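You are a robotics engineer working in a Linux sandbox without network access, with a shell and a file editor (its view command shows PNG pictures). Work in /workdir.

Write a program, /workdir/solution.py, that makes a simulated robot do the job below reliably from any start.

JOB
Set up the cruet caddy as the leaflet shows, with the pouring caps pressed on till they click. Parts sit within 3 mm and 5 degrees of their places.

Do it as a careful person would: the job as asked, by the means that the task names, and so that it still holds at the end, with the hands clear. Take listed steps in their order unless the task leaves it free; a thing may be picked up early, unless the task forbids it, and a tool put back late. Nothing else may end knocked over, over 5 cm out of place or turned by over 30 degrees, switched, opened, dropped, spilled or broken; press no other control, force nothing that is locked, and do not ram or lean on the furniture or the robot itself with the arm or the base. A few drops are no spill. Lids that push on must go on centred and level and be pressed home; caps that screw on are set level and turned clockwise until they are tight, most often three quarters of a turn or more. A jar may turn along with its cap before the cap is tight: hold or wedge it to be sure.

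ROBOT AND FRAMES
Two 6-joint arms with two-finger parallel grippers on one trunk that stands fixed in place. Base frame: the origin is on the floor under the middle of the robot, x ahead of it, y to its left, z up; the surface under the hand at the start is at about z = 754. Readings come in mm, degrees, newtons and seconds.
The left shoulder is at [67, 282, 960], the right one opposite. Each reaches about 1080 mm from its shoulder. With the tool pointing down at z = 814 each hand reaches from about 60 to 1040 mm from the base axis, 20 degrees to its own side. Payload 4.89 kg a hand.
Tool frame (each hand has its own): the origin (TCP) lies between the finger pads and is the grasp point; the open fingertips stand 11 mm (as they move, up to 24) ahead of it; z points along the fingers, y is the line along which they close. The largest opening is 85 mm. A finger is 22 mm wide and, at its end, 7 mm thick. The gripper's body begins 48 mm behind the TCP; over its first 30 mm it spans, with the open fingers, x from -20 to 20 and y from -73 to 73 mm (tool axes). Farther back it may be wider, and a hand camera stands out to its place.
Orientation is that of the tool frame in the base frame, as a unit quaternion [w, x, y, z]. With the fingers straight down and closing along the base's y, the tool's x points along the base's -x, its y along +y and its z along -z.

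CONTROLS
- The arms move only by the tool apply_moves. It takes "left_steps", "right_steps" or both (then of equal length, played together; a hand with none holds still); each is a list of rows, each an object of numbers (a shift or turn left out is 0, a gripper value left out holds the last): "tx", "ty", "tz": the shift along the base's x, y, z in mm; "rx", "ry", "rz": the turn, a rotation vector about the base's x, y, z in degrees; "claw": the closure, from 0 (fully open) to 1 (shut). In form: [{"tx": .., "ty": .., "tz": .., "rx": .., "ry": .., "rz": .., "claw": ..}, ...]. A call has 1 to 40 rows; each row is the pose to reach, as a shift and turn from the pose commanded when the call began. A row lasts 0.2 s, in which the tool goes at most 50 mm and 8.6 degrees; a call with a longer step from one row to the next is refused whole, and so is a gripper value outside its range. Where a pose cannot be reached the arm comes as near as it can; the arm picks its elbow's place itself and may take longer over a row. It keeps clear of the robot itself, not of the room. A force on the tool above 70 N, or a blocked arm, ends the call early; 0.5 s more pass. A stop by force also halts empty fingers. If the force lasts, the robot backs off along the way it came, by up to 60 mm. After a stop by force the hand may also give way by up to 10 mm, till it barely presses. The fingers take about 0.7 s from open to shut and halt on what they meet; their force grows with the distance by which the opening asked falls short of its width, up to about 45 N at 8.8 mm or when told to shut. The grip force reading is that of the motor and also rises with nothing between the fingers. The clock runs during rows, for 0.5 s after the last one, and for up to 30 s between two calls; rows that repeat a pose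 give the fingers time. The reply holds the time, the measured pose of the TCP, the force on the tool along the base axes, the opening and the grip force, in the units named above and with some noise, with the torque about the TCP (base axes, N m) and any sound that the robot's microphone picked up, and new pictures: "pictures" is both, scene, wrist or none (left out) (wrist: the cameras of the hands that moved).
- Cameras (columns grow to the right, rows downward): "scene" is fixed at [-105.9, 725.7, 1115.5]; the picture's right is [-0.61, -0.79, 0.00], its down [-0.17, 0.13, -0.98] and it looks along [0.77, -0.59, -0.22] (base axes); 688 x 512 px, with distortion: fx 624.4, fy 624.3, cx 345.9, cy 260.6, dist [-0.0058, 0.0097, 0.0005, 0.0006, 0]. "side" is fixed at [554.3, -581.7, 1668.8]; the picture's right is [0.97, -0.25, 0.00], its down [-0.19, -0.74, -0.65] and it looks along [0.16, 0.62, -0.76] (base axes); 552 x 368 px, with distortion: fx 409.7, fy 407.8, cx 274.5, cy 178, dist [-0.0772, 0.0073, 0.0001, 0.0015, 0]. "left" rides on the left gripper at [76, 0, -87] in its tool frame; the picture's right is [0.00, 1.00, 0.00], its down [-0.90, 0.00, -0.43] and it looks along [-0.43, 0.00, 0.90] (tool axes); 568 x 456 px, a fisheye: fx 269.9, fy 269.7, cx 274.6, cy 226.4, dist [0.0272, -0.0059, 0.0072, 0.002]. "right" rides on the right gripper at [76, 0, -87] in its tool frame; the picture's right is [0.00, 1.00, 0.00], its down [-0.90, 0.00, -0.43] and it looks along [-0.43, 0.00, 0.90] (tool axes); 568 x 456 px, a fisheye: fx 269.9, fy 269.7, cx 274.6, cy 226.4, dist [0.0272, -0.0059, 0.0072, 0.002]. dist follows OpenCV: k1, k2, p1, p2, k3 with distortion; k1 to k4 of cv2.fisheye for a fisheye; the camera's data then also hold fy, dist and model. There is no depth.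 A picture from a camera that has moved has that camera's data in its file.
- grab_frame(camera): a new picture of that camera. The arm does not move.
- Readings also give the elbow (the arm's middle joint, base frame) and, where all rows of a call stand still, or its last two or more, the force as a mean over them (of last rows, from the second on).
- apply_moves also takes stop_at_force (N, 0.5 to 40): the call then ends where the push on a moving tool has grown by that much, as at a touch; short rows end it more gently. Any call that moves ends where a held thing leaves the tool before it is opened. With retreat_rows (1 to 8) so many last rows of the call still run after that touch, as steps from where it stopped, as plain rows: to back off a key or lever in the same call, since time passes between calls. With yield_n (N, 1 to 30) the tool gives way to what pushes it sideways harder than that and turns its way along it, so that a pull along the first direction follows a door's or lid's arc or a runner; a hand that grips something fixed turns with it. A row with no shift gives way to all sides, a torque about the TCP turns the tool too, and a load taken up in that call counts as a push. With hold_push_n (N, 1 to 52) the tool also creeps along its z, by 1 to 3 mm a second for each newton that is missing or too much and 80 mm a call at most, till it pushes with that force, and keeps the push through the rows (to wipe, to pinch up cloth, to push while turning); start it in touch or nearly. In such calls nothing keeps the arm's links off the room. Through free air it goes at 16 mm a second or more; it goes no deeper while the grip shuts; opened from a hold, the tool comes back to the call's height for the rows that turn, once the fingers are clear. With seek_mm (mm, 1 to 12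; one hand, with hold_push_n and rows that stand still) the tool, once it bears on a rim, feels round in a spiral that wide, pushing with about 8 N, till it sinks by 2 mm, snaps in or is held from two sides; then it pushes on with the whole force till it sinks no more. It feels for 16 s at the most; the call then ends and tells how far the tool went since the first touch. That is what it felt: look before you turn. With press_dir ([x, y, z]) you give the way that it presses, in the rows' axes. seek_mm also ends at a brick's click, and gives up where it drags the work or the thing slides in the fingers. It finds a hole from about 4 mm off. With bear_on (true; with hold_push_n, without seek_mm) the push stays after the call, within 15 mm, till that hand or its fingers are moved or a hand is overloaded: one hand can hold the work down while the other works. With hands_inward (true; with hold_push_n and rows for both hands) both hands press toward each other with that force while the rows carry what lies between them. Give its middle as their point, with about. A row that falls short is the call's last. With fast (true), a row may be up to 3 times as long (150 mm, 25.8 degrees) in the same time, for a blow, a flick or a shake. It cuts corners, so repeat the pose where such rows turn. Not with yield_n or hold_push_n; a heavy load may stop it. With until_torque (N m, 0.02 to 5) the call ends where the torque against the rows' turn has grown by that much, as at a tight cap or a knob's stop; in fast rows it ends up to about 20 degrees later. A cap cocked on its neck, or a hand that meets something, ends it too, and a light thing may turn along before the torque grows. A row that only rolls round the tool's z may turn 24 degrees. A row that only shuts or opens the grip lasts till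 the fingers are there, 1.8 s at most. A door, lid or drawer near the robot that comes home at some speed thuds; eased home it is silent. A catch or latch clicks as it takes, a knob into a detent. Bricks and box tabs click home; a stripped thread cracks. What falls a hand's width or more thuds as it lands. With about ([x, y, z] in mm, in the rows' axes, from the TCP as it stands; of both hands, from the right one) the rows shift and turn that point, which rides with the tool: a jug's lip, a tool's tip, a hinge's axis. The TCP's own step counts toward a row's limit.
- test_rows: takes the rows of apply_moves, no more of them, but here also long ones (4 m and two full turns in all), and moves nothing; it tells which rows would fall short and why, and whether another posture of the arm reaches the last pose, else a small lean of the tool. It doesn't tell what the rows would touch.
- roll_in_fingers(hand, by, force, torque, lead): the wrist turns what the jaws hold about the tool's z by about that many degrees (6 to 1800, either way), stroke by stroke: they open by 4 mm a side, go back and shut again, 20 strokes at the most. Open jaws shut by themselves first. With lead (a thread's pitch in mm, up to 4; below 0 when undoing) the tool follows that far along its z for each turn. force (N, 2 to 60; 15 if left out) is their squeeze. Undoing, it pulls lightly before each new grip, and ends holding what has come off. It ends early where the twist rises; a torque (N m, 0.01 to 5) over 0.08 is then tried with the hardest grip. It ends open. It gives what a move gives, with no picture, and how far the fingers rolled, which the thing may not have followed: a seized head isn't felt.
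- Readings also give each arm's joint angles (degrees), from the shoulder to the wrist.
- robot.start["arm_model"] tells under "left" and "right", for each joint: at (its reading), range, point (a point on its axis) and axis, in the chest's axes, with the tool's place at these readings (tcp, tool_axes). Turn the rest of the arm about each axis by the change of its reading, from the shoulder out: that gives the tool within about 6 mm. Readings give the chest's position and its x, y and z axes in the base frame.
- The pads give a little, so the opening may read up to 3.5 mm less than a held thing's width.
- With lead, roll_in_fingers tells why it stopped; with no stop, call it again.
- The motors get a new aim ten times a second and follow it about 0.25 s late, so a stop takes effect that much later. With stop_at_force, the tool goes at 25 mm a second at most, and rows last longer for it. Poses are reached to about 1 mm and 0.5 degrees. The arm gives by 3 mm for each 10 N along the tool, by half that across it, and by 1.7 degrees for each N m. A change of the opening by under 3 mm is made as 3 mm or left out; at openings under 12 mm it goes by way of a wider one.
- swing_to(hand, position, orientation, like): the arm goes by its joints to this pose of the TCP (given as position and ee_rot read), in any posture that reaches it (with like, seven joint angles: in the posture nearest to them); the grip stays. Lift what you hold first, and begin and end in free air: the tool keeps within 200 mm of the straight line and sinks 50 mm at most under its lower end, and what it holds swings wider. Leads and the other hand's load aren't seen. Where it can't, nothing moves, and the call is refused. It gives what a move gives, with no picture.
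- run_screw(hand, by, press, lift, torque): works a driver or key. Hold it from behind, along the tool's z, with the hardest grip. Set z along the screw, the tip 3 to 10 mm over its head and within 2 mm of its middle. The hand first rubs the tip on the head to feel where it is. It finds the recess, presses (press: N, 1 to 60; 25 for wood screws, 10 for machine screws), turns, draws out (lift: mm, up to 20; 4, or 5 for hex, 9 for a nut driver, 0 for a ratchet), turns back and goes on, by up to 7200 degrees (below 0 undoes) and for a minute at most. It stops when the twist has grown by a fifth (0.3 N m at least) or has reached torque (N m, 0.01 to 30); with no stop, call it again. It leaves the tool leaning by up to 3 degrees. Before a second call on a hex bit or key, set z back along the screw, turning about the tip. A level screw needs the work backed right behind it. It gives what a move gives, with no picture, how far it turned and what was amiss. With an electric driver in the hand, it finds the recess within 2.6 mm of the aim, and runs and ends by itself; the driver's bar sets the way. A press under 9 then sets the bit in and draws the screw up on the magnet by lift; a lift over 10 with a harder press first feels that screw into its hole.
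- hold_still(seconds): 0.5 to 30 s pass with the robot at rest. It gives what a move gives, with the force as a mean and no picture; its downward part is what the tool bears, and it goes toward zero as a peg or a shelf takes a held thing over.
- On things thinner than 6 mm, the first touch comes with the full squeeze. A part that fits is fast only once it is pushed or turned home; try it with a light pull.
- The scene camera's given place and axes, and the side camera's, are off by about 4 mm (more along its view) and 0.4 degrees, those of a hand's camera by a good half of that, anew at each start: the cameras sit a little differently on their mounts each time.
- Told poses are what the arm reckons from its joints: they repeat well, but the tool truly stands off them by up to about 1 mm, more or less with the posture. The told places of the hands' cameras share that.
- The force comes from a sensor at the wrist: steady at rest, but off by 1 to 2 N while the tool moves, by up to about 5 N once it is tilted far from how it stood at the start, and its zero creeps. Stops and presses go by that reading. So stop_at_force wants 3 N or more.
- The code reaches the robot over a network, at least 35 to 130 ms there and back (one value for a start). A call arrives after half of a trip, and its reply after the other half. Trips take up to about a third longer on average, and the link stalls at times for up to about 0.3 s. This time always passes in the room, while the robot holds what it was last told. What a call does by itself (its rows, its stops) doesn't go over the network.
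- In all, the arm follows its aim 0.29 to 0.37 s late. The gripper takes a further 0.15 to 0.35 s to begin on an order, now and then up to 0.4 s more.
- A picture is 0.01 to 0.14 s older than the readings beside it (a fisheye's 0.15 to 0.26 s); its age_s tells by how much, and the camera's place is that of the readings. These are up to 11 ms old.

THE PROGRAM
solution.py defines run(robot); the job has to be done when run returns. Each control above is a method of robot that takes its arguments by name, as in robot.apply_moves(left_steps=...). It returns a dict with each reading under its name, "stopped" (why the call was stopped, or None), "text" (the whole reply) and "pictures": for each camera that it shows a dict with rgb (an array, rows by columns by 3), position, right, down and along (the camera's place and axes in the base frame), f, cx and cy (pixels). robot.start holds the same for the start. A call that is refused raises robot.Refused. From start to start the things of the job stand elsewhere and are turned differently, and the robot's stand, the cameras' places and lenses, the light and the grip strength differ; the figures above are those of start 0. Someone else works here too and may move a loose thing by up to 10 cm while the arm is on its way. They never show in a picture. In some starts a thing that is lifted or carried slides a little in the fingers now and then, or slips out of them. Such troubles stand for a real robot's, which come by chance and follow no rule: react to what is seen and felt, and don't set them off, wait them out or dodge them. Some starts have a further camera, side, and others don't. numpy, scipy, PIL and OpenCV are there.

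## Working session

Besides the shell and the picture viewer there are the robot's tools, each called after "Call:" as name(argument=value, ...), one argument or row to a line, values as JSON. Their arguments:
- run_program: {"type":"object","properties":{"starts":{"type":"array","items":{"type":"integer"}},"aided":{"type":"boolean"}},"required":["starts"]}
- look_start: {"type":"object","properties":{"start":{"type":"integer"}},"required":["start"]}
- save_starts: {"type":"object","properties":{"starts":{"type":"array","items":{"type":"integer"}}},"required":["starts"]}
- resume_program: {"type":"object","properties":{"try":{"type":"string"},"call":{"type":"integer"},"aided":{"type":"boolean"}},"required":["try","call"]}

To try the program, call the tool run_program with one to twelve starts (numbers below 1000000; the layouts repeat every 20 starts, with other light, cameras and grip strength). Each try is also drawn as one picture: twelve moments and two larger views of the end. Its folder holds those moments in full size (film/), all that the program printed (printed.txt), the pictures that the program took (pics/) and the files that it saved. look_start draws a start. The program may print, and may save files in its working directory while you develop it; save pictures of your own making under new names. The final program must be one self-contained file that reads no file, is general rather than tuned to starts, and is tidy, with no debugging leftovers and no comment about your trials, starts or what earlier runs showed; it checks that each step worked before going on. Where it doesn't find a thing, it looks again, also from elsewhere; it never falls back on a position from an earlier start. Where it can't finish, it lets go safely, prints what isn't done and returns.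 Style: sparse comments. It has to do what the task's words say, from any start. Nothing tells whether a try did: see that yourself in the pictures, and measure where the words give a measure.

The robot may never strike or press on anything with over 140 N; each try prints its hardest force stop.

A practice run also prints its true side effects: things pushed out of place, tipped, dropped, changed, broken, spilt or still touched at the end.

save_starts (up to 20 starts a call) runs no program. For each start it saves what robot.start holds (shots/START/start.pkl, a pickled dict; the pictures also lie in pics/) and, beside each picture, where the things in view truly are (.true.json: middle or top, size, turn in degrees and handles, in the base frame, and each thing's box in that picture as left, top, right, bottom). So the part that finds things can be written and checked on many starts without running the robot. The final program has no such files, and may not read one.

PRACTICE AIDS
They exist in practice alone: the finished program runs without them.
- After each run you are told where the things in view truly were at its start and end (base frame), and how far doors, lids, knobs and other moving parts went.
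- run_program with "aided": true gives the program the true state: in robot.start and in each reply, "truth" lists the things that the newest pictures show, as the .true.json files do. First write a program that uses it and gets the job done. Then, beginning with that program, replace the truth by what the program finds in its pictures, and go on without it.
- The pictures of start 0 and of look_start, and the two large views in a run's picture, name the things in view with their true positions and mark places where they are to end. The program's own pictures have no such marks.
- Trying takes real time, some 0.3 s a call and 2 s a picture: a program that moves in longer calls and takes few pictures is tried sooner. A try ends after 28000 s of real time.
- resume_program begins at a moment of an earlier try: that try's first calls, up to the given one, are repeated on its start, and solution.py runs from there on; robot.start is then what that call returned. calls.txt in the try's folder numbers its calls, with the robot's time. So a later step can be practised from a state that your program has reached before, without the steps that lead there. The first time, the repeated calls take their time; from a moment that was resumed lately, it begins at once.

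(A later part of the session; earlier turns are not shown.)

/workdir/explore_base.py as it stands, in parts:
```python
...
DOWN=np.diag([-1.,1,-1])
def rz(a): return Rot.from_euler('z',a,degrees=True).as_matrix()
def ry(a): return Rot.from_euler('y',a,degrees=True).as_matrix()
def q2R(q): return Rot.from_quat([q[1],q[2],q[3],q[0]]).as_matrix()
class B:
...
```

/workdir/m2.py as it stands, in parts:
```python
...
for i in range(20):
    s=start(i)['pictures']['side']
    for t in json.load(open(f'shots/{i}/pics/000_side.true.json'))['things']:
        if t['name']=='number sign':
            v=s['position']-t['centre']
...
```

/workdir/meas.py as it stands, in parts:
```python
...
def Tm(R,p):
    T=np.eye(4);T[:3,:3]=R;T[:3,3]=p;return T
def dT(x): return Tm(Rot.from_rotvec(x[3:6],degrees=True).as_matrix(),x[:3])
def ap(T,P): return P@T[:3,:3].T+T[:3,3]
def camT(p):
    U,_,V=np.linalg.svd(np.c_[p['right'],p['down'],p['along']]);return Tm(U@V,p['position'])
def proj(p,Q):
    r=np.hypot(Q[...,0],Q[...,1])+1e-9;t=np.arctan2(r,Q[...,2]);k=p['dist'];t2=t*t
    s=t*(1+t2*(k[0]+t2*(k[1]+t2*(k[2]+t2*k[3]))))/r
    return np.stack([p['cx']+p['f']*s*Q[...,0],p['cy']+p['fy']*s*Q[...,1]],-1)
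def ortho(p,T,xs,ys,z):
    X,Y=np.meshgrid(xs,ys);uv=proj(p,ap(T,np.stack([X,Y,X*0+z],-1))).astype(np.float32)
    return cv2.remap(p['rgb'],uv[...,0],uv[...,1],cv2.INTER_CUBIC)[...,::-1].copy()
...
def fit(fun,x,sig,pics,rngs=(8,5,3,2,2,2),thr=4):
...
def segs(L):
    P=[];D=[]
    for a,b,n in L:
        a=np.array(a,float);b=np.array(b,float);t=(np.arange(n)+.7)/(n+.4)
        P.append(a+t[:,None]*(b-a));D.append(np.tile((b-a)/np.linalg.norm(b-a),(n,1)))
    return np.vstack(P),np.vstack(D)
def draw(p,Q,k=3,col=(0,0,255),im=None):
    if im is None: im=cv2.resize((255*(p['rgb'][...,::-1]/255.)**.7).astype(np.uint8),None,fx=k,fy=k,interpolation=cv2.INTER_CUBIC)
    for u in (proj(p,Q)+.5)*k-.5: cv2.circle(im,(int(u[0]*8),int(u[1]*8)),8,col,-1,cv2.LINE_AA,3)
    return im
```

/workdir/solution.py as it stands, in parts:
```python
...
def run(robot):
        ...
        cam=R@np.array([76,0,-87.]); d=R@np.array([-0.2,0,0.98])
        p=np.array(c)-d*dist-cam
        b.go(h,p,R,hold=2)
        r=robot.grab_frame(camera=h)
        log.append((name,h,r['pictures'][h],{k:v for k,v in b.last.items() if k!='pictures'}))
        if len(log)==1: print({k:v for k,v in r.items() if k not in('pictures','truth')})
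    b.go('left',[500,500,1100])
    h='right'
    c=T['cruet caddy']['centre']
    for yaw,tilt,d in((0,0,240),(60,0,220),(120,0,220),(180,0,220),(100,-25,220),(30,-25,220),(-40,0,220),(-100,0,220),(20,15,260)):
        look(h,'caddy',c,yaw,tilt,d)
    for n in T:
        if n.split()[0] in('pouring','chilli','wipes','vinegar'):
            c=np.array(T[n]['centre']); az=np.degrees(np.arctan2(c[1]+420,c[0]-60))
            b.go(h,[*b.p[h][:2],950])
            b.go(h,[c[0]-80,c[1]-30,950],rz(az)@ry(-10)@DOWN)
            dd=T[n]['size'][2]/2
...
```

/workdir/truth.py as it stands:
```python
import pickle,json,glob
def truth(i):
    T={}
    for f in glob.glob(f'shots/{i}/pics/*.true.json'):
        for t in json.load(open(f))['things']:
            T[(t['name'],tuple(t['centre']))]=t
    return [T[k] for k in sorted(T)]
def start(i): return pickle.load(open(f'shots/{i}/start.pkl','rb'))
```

View /workdir/v/a.png

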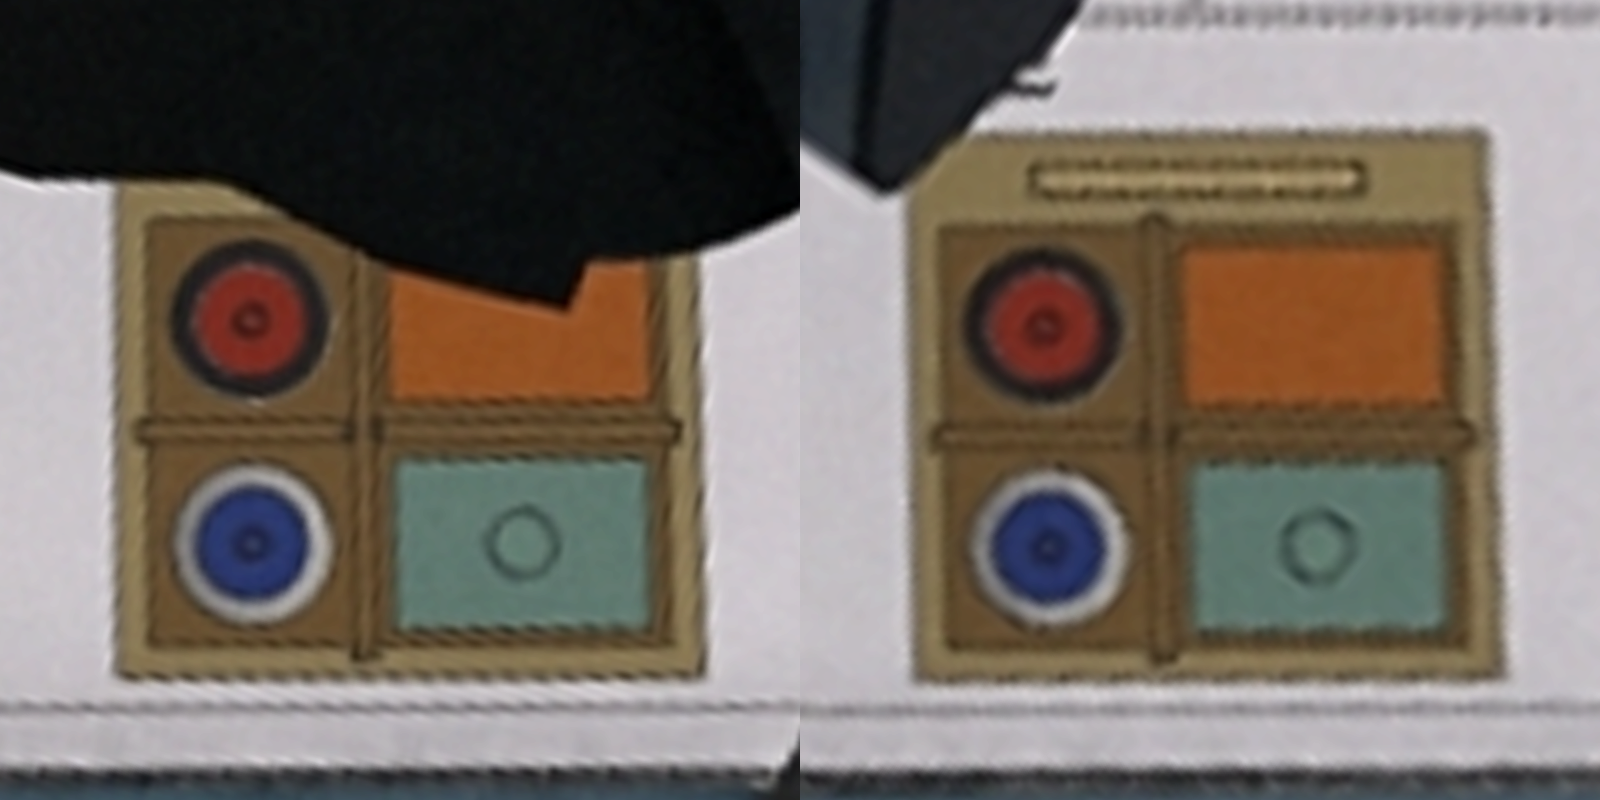

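View /workdir/v/b.jpg

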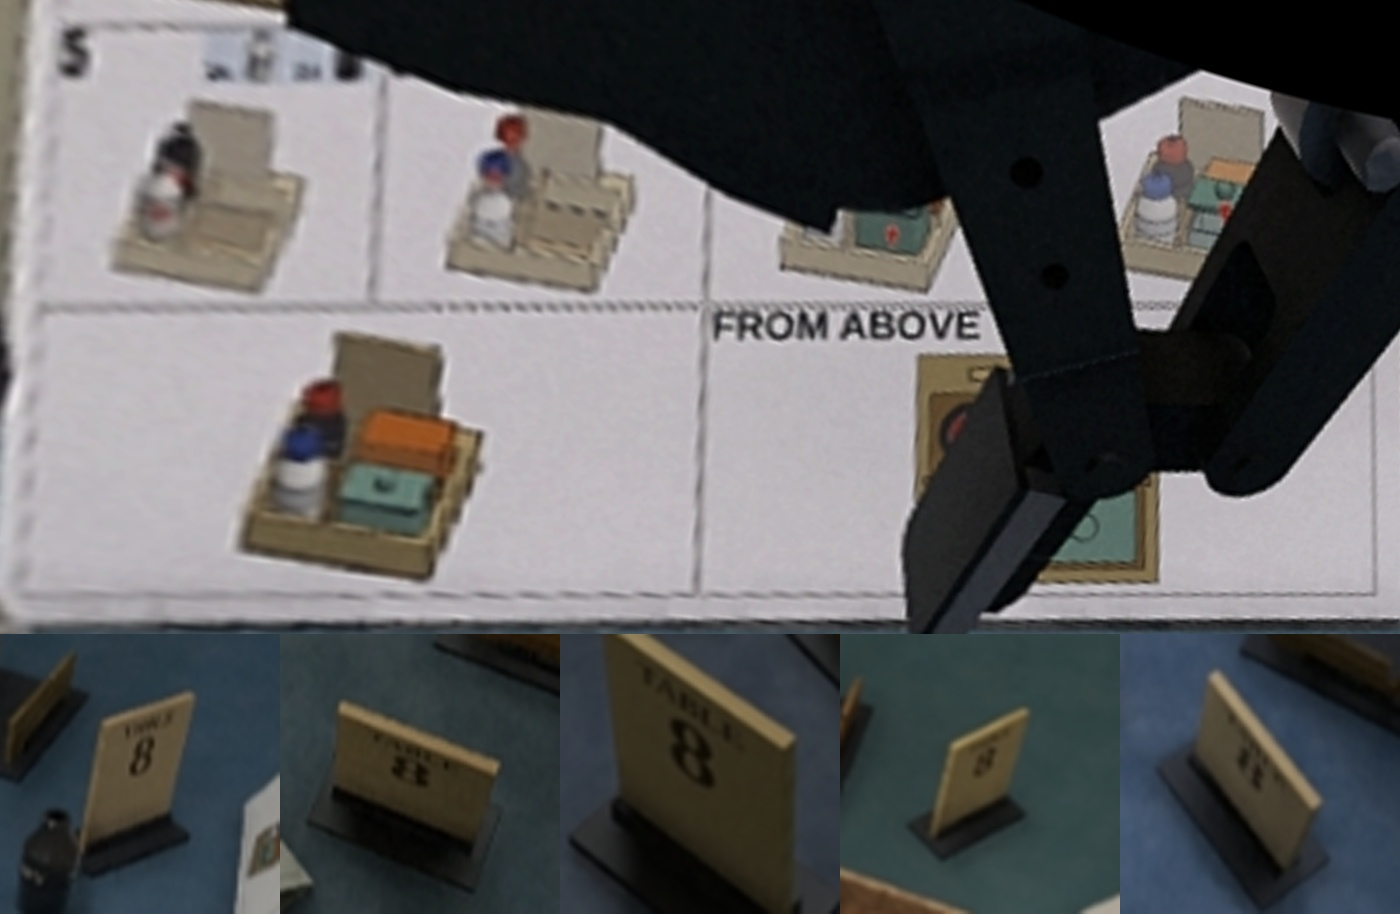

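```bash
cd /workdir; cat > m3.py <<'E'
from meas import *
T,log=pickle.load(open('data/log0.pkl','rb'));x=np.load('data/x0.npy')
ims=[]
for k in (10,11,27,18,20,15):
    n,_,p,_=log[k];C=camT(p)@dT(x[:6]);c=np.array(T[n]['centre'])+[.3,-.4,-.8]
    z=c-C[:3,3];d=np.linalg.norm(z);z/=d;xx=np.cross(z,[0,0,1]);xx/=np.linalg.norm(xx)
    h=max(T[n]['size'])*.65
    print(n,'elev',np.degrees(np.arcsin(-z[2])),'dist',d,'half',h)
    s=np.linspace(-h,h,500)
    ims.append(ortho(p,np.linalg.inv(C)@Tm(np.c_[xx,np.cross(z,xx),z],c),s,s,0))
cv2.imwrite('v/a.jpg',cv2.convertScaleAbs(np.vstack([np.hstack(ims[:3]),np.hstack(ims[3:])]),alpha=1.4))
E
python3 m3.py
```

```text
vinegar cruet elev 38.740786325696206 dist 208.01714508521758 half 65.0
vinegar cruet elev 19.570935526603062 dist 236.16296651952842 half 65.0
pouring cap9 elev 19.122387372719658 dist 199.73325279819787 half 22.75
chilli pot lid elev 37.806150301501155 dist 172.18890086061057 half 50.7
chilli pot lid elev 35.60191618427262 dist 180.84500125303094 half 50.7
chilli pot elev 19.788131759299798 dist 213.36820021945556 half 50.7
```

View /workdir/v/a.jpg

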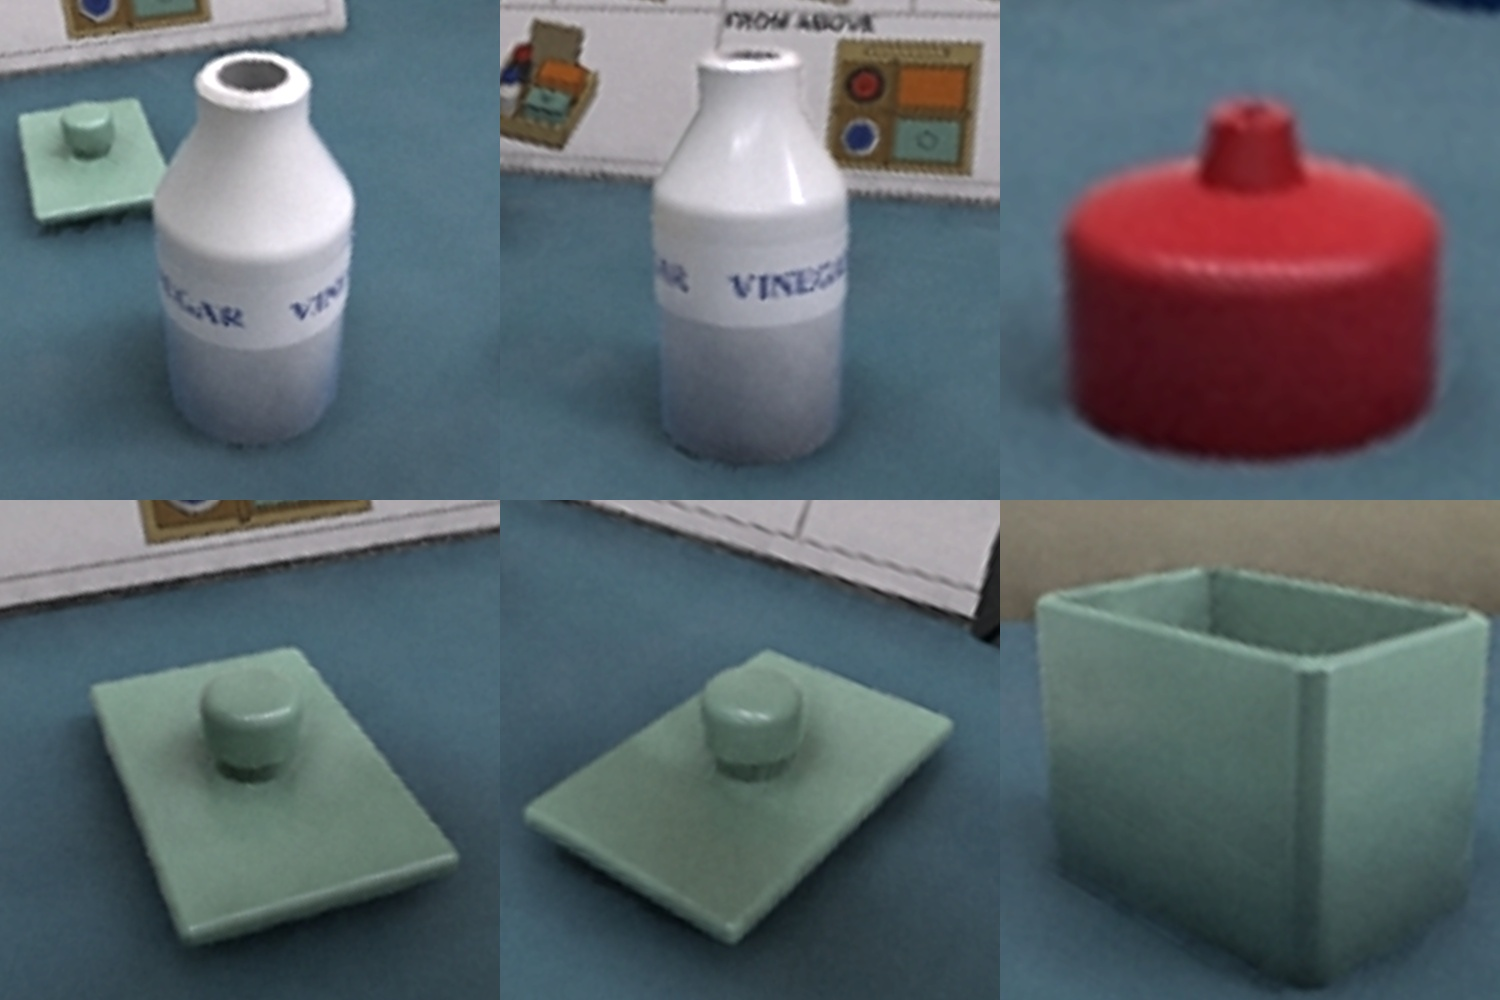

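```bash
cd /workdir; cat > m4.py <<'E'
from meas import *
T,log=pickle.load(open('data/log0.pkl','rb'));x0=np.load('data/x0.npy')
def lathe(prof,C,circ):
    P=[];D=[];ok=[];rho=np.hypot(*C[:2]);ph=np.arctan2(C[1],C[0]);prof=np.array(prof,float)
    t=np.diff(prof,axis=0);t/=np.linalg.norm(t,axis=1)[:,None];N=np.c_[t[:,1],-t[:,0]]
    for i in range(len(t)):
        if abs(N[i,0])<.3: continue
        c=(prof[i,0]-N[i,1]*(C[2]-prof[i,1])/N[i,0])/rho
        for s in(-1,1):
            a=ph+s*np.arccos(np.clip(c,-1,1));e=np.array([np.cos(a),np.sin(a)])
            for u in np.linspace(.2,.8,8):
                r,z=prof[i]*(1-u)+prof[i+1]*u;P.append([*(r*e),z]);D.append([*(t[i,0]*e),t[i,1]]);ok.append(abs(c)<1)
    for r,z,side in circ:
        for a in np.linspace(0,2*np.pi,40,endpoint=False):
            P.append([r*np.cos(a),r*np.sin(a),z]);D.append([-np.sin(a),np.cos(a),0]);ok.append(side==0 or (side*np.cos(a-ph)>.2 and side*np.cos(a-ph)<(.9 if side<0 else 2)))
    return np.array(P),np.array(D),np.array(ok)
def rect(a,b,z,C,side):
    P,D=segs([((-a+2,-b,z),(a-2,-b,z),15),((a,-b+2,z),(a,b-2,z),15),((a-2,b,z),(-a+2,b,z),15),((-a,b-2,z),(-a,-b+2,z),15)])
    n=np.cross(D,[0,0,1]);return P,D,(side*((C-P)*n).sum(1)>=0)
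def cat(*a): return [np.concatenate(v) for v in zip(*a)]
def go(name,f,d0):
    pics=[l[2] for l in log if l[0]==name];t=T[name]
    def fun(x):
        o=[]
        for p in pics:
            M=np.linalg.inv(camT(p)@dT(x0[:6]))@Tm(rz(x[2]),[x[0],x[1],753.3]);C=np.linalg.inv(M)[:3,3]
            P,D,ok=f(x[3:],C);o.append((ap(M,P),D@M[:3,:3].T,ok))
        return o
    x,r,_=fit(fun,[*t['centre'][:2],t['yaw']]+d0,[3]*(3+len(d0)),pics,(4,3,2,2,1.5),3)
    print(name,x,[round(float(np.median(abs(a))),2) for a in r])
    Q,_,ok=fun(x)[1];im=draw(pics[1],Q[ok],4);c=proj(pics[1],Q).mean(0)*4
    return cv2.getRectSubPix(im,(450,560),tuple(c))
o=[go('vinegar cruet',lambda d,C:lathe([(d[0],0),(d[0],d[1]),(d[2],d[3]),(d[2],100)],C,[(d[0]-.5,d[6],1),(d[2]-.5,d[5],-1),(d[4],d[5],0)]),[24,64,12,88,7.5,100,.5]),
go('pouring cap9',lambda d,C:lathe([(d[0],0),(d[0],d[1]),(d[2],19),(d[3],26)],C,[(d[0],d[4],1),(d[0]-.3,d[1],-1),(d[3]-.2,d[5],-1),(d[0]-.3,d[6],1)]),[17.5,17,5,4,0,26,16]),
go('chilli pot lid',lambda d,C:cat(rect(d[0],d[1],d[2],C,-1),rect(d[0],d[1],d[3],C,1),lathe([(d[5],16),(d[4],27)],C,[(d[4]-1,d[6],-1)])),[39,26,11,7,10,9,28]),
go('chilli pot',lambda d,C:cat(rect(d[0],d[1],d[2],C,-1),rect(d[3],d[4],d[2],C,1),rect(39,26,d[5],C,1)),[39,26,60,36,23,0]),]
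go('wipes carton',lambda d,C:cat(rect(d[0],d[1],d[2],C,0),rect(d[0],d[1],d[3],C,1)),[40,25,75,0])
cv2.imwrite('v/a.jpg',np.hstack(o))
# caddy details
pics=[l[2] for l in log if l[0]=='caddy']
def fun(d):
    o=[]
    for p in pics:
        M=np.linalg.inv(camT(p)@dT(x0[:6]))@Tm(rz(x0[9]),x0[6:9]);C=np.linalg.inv(M)[:3,3]
        def sh(r,y): return r[0]+[0,y,0],r[1],r[2]
        L=[]
        for s in(-1,1):
            for e in(-1,1): L+=[((s*79,d[7]+e*d[8],25),(s*79,d[7]+e*d[8],45),5),((d[9]+e*d[8],-9.5+s*65,25),(d[9]+e*d[8],-9.5+s*65,45),5)]
        G=segs(L)
        P,D,ok=cat(sh(rect(d[0],d[1],46,C,0),d[2]),sh(rect(d[3],d[4],46,C,0),d[5]),sh(rect(79,65,d[6],C,-1),-9.5),(*G,np.ones(len(G[0]),bool)))
        Q=ap(M,P);o.append((Q,D@M[:3,:3].T,ok&(proj(p,Q)[:,1]<258)))
    return o
print(fit(fun,[79,65,-9.5,51,4.5,70,6,-9.5,3.5,-14],[3]*10,pics,(3,2,2),3)[0])
# fingers
pics=[l[2] for l in log if l[0]!='claw']
mt=[np.linalg.inv(Tm(q2R(l[3]['right_ee_rot']),l[3]['right_position']))@camT(l[2]) for l in log]
mt=Tm(Rot.from_matrix([m[:3,:3] for m in mt]).mean().as_matrix(),np.mean([m[:3,3] for m in mt],0));print(mt)
M=np.linalg.inv(mt@dT(x0[:6]))
def fun(d):
    L=[]
    for s in(-1,1):
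        y=d[0]+s*d[1];L+=[((-10,y,d[2]),(10,y,d[2]),10),((d[3],y,d[2]-2),(d[3],y,d[2]-30),10),((d[4],y+s,d[2]),(d[4],y+6*s,d[2]),5)]
    P,D=segs(L);return [(ap(M,P),D@M[:3,:3].T,np.ones(len(P),bool))]*len(pics)
x,r,_=fit(fun,[0,42.5,11,-11,11],[3,.1,3,3,3],pics,(4,3,2));print(x,np.median(abs(np.concatenate(r))))
avg=dict(pics[0]);avg['rgb']=np.mean([p['rgb'] for p in pics],0)*1.5
im=draw(avg,fun(x)[0][0],3)
J=np.array([[xx,s*y,z] for s in(-1,1) for xx,y,z in((19.5,13.2,-77.5),(19.5,50.6,-34.4),(13.5,68.2,-40),(13.5,62.1,-87.6))])
im=draw(avg,ap(M,J),3,(0,255,0),im)
cv2.imwrite('v/b.jpg',im[720:,:])
E
python3 m4.py
```

```text
vinegar cruet [746.82  10.06 -30.    24.69  67.46  12.62  88.06   7.87  99.91   1.8 ] [0.2, 0.25, 0.26, 0.26]
pouring cap9 [ 564.67 -112.21 -179.     16.84   16.36    4.95    3.76   -0.29   25.53   16.06] [0.31, 0.22, 0.45, 0.19]
chilli pot lid [867.46  56.2    8.93  38.99  25.81  11.08   7.57  10.52   9.06  27.55] [0.41, 0.2, 0.8, 0.15]
chilli pot [ 971.64 -258.39   49.16   39.3    25.86   59.34   35.44   22.6     1.12] [0.19, 0.63, 0.24, 0.23]
wipes carton [ 707.15 -252.97 -100.4    40.25   25.26   74.78    0.34] [0.16, 0.13, 0.26, 0.17]
[ 79.59  65.55  -9.56  51.13   4.58  70.53   9.89  -9.37   3.59 -14.38]
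[[  0.    -0.9   -0.43  76.38]
 [  1.     0.    -0.    -0.09]
 [  0.    -0.43   0.9  -86.55]
 [  0.     0.     0.     1.  ]]
[-0.02 42.51  8.88 -9.98  9.39] 0.17648812835670366
```

View /workdir/v/b.jpg

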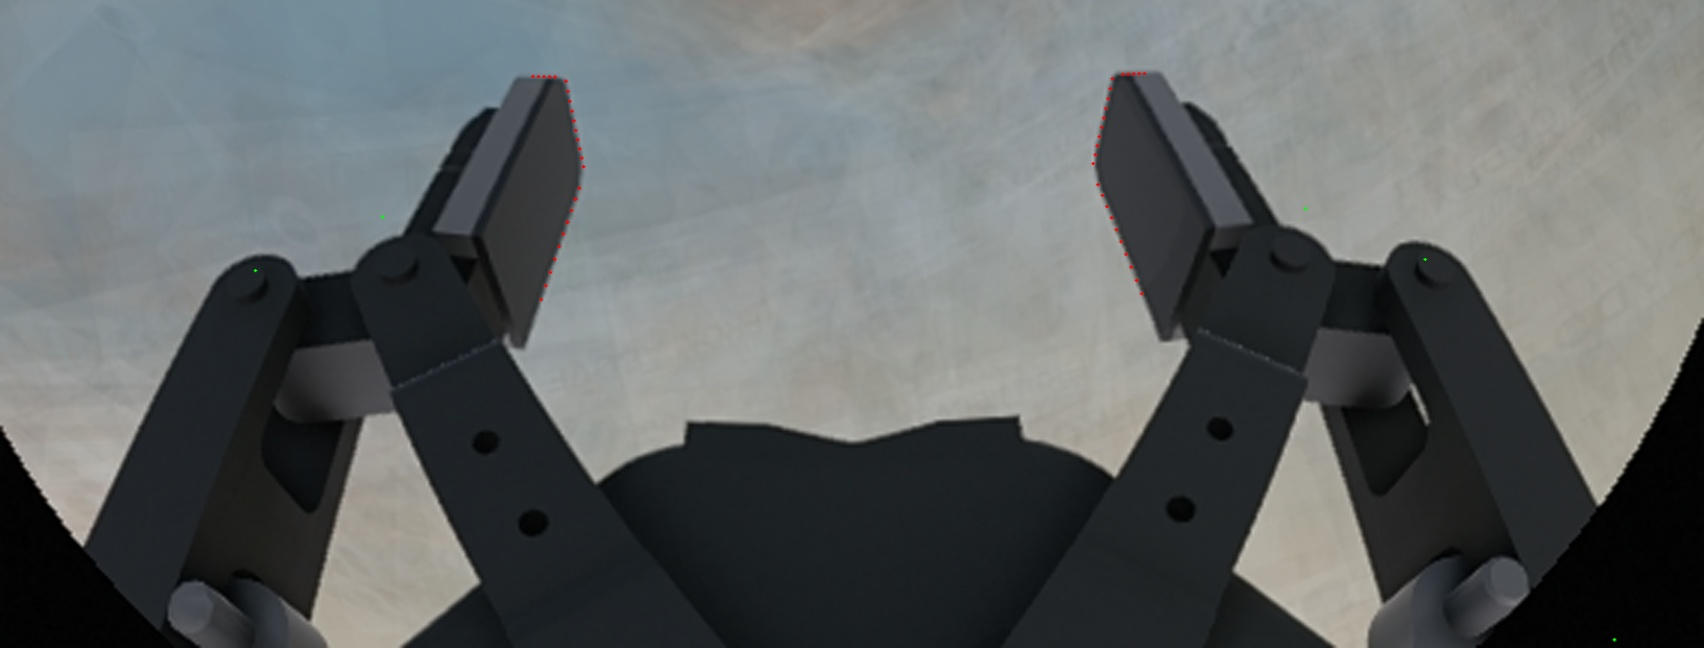

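```bash
cd /workdir; cat > m5.py <<'E'
from meas import *
T,log=pickle.load(open('data/log0.pkl','rb'));x0=np.load('data/x0.npy')
pics=[l[2] for l in log if l[0]=='caddy']
def R(a,b,y): return [((-a,y-b,46),(a,y-b,46),40),((-a,y+b,46),(a,y+b,46),40),((a,y-b,46),(a,y+b,46),int(b/2)),((-a,y-b,46),(-a,y+b,46),int(b/2))]
def warp(Q,s):
    r=np.hypot(Q[:,0],Q[:,1]);t=np.arctan2(r,Q[:,2]);t=t*(1+s[0]/100+s[3]/100*t*t)
    u=Q[:,:2]/r[:,None]*t[:,None]+s[1:3]/270;t=np.linalg.norm(u,axis=1)
    return np.c_[u/t[:,None]*np.sin(t)[:,None],np.cos(t)]*np.linalg.norm(Q,axis=1)[:,None]
def fun(x):
    e=x[14];P,D=segs(R(89+e,84.5+e,0)+R(79-e,65-e,-9.5)+R(51-e,4.5-e,70));o=[]
    for p in pics:
        M=np.linalg.inv(camT(p)@dT(x[:6]))@Tm(rz(x[9]),x[6:9])@dT(np.r_[0,0,0,x[15:17],0]);Q=warp(ap(M,P),x[10:14]);o.append((Q,D@M[:3,:3].T,proj(p,Q)[:,1]<258))
    return o
for sg in ([1e-3]*4,[2,1e-3,1e-3,1e-3],[2,3,3,1e-3],[2,3,3,2]):
    x,r,obs=fit(fun,list(x0[:10])+[0]*7,[30]*3+[5]*3+[9]*4+sg+[1,1,1],pics,(3,2,2,2))
    print(x,np.sqrt(np.mean(np.minimum(np.concatenate(r)**2,.25))))
E
python3 m5.py
cat > m6.py <<'E'
from meas import *
from truth import *
pts={'cruet caddy':[(x,y,46) for x in(-70,70) for y in(66,74)],'chilli pot':[(0,0,40),(15,0,40),(-15,0,40)],'chilli pot lid':[(25,0,11),(-25,0,11)],'wipes carton':[(0,0,75),(20,0,75)],'pouring cap':[(0,8,18),(0,-8,18),(8,0,18),(-8,0,18)],'soy cruet':[(0,0,65),(9,0,60),(0,9,60)],'vinegar cruet':[(0,0,65),(9,0,60),(0,9,60)],'long divider':[(40,0,48),(-50,0,48),(60,0,48)],'number sign':[(35,0,90),(-35,0,90)],'divider rest':[(0,0,8),(60,0,8),(-60,0,8)]}
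im=np.full((900,1200,3),255,np.uint8);S={}
for i in range(20):
    s=start(i);T=truth(i)
    for h in('left','right'):
        p=s['pictures'][h];Ci=np.linalg.inv(camT(p));tab=np.median(p['rgb'][110:260,120:440].reshape(-1,3),0)
        S.setdefault('table',[]).append((tab,tab))
        for t in T:
            if t['name'] in pts:
                uv=proj(p,ap(Ci@Tm(rz(t['yaw']),[*t['centre'][:2],t['foot_top_z'][0]]),np.array(pts[t['name']],float))).round().astype(int)
                ok=((uv[:,1]<255)|((uv[:,1]<375)&(abs(uv[:,0]-275)<75)))&(np.hypot(*(uv-[275,226]).T)<220)
                if ok.all():
                    c=np.median(p['rgb'][uv[:,1],uv[:,0]],0);n=t['name']
                    if n=='pouring cap': n='red' if c[0]>c[2] else 'blue'
                    S.setdefault(n,[]).append((c,tab))
for n,v in S.items():
    v=np.array(v);L=np.log(v[:,0]+8);a=L[:,0]-L[:,1];b=L[:,2]-L[:,1];l=np.log(v[:,0].mean(1)/v[:,1].mean(1))
    f=lambda a:np.percentile(a,[0,10,50,90,100])
    print('%-15s'%n,len(v),f(a),f(b),f(l))
    for x,y,c in zip(a,b,v[:,0]): cv2.putText(im,n[0]+n.split()[-1][0],(int(450+x*500),int(400-y*450)),0,.45,tuple(map(float,c[::-1]*1.3)),1)
cv2.imwrite('v/a.png',im)
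E
python3 m6.py
```

```text
[ -3.01   0.63  -3.78  -0.31   0.4    0.05 622.33 185.45 752.99  62.61   0.     0.     0.    -0.    -0.07  -0.15   0.16] 0.18219018914330184
[ -3.02   0.65  -4.98  -0.28   0.4    0.05 622.32 185.45 752.78  62.61   0.63   0.     0.    -0.    -0.08  -0.14   0.15] 0.17657419134071028
[ -3.     1.09  -5.42  -0.62   0.43   0.05 622.31 185.46 752.77  62.62   0.82   0.17   2.04  -0.    -0.08  -0.12   0.16] 0.17271417186500984
[ -3.     0.61  -4.65  -0.49   0.44   0.07 622.33 185.46 752.87  62.6    0.59   0.24   0.79  -0.52  -0.07  -0.11   0.14] 0.1653987528520088
table           40 [-0.35 -0.3  -0.2  -0.12 -0.04] [-0.09 -0.03  0.05  0.19  0.25] [0. 0. 0. 0. 0.]
cruet caddy     16 [0.06 0.07 0.12 0.17 0.19] [-0.54 -0.46 -0.35 -0.26 -0.22] [0.38 0.48 0.67 0.77 0.92]
divider rest    19 [-0.1  -0.09 -0.02  0.02  0.06] [-0.05 -0.04  0.    0.1   0.12] [-0.87 -0.64 -0.52 -0.36 -0.21]
long divider    17 [0.1  0.17 0.22 0.3  0.33] [-0.86 -0.75 -0.49 -0.3  -0.18] [-0.63 -0.32  0.14  0.26  0.41]
blue            24 [-0.52 -0.49 -0.37 -0.22 -0.14] [0.32 0.45 0.51 0.59 0.72] [-0.33 -0.26 -0.08  0.14  0.42]
soy cruet       13 [-0.1  -0.08  0.02  0.09  0.12] [-0.17 -0.15 -0.04  0.08  0.09] [-2.71 -1.36 -0.92 -0.83 -0.82]
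vinegar cruet   17 [-0.12 -0.03  0.    0.07  0.12] [-0.12 -0.11 -0.06  0.02  0.06] [0.3  0.39 0.65 0.74 0.89]
chilli pot      14 [-0.32 -0.28 -0.2  -0.07 -0.02] [-0.27 -0.21 -0.1  -0.04 -0.01] [-0.5  -0.44 -0.21  0.35  0.61]
red             18 [0.81 0.89 1.11 1.36 1.46] [-1.11 -0.71 -0.04  0.18  0.4 ] [-0.35 -0.29 -0.1   0.15  0.17]
wipes carton    19 [0.41 0.49 0.58 0.69 0.71] [-1.71 -1.25 -0.76 -0.52 -0.39] [0.03 0.09 0.3  0.38 0.57]
number sign     8 [0.01 0.04 0.09 0.15 0.17] [-0.43 -0.39 -0.25 -0.21 -0.18] [0.01 0.06 0.2  0.37 0.46]
chilli pot lid  19 [-0.37 -0.32 -0.24 -0.11 -0.04] [-0.22 -0.19 -0.15 -0.05 -0.04] [0.17 0.33 0.46 0.7  0.89]
```

```bash
cd /workdir; cat > m7.py <<'E'
from meas import *
from truth import *
ims=[]
for i,h,ax in((10,'right',0),(14,'left',0),(16,'left',1)):
    s=start(i);p=s['pictures']['scene'];M=np.linalg.inv(camT(p))@Tm(q2R(s[h+'_ee_rot']),s[h+'_position'])
    A,Z=np.meshgrid(np.arange(-130,130,.5),np.arange(-280,30,.5))
    P=np.stack([A*(ax==0),A*(ax==1),Z],-1);Q=ap(M,P);uv=(Q[...,:2]/Q[...,2:]*p['f']+[p['cx'],p['cy']]).astype(np.float32)
    im=cv2.remap(p['rgb'],uv[...,0],uv[...,1],cv2.INTER_CUBIC)[...,::-1];im=(255*(im/255.)**.55).astype(np.uint8).copy()
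    for a in range(-120,130,20):
        for z in range(-280,30,20): cv2.circle(im,((a+130)*2,(z+280)*2),1+(a%100==0 and z%100==0)*2,(0,0,255),-1)
    ims.append(im)
cv2.imwrite('v/a.jpg',np.hstack(ims))
E
python3 m7.py
```

```text
(no output)
```

View /workdir/v/a.jpg

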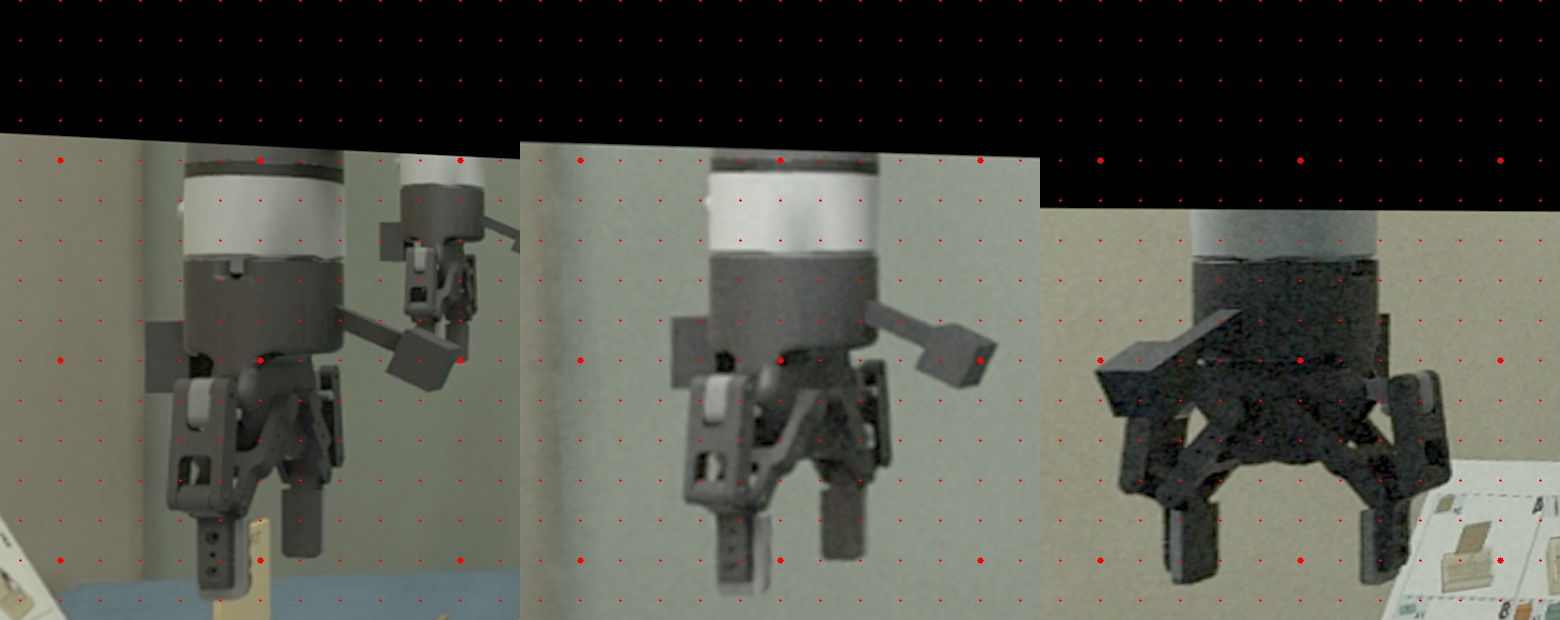

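```bash
cd /workdir; mkdir -p src; cat explore_base.py > solution.py; cat >> solution.py <<'E'
def run(robot):
    b=B(robot)
    log=[];TT={}
    def note(r):
        for t in r['truth']: TT[(t['name'],tuple(t['centre']))]=t
    note(robot.start)
    def shot(name,h,p,R):
        r=b.go(h,p,R,hold=2,pictures='wrist');note(r)
        log.append((name,h,r['pictures'][h],{k:v for k,v in r.items() if k not in('pictures','truth','text')}))
    for h in('left','right'):
        log.append(('start',h,robot.start['pictures'][h],{k:v for k,v in robot.start.items() if k not in('pictures','truth','text')}))
        b.go(h,[*b.p[h][:2],1085])
    b.go('left',[430,480,1085])
    for h,s,S in(('right',-1,((480,-330,-15,0),(800,-330,0,-8),(780,-90,20,-8),(480,-100,25,0))),('left',1,((520,400,15,0),(740,420,-10,-5),(740,150,-15,-8),(480,140,-25,0)))):
        for x,y,a,t in S: shot('survey',h,[x,y,1085],rz(a)@ry(t)@DOWN)
        c=np.array([t for t in TT.values() if t['name']=='cruet caddy'][-1]['centre'])
        az=np.degrees(np.arctan2(c[1]-s*420,c[0]-60))
        for yaw,tilt,d,back in((-80,0,260,25),(0,-30,290,0),(0,0,240,20),(80,0,260,25)):
            R=rz(az+yaw)@ry(tilt)@DOWN
            shot('caddy',h,c-R@np.array([-0.2,0,0.98])*d-R@np.array([76,0,-87.])-rz(az)[:,0]*back,R)
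        b.go(h,[430,s*480,1085],DOWN)
    for l in log: l[2]['rgb']=cv2.imencode('.png',l[2]['rgb'])[1]
    pickle.dump((list(TT.values()),log),open('log.pkl','wb'))
E
df -h /workdir | tail -1
```

```text
/dev/vda        252G  1.5G   80G   2% /
```

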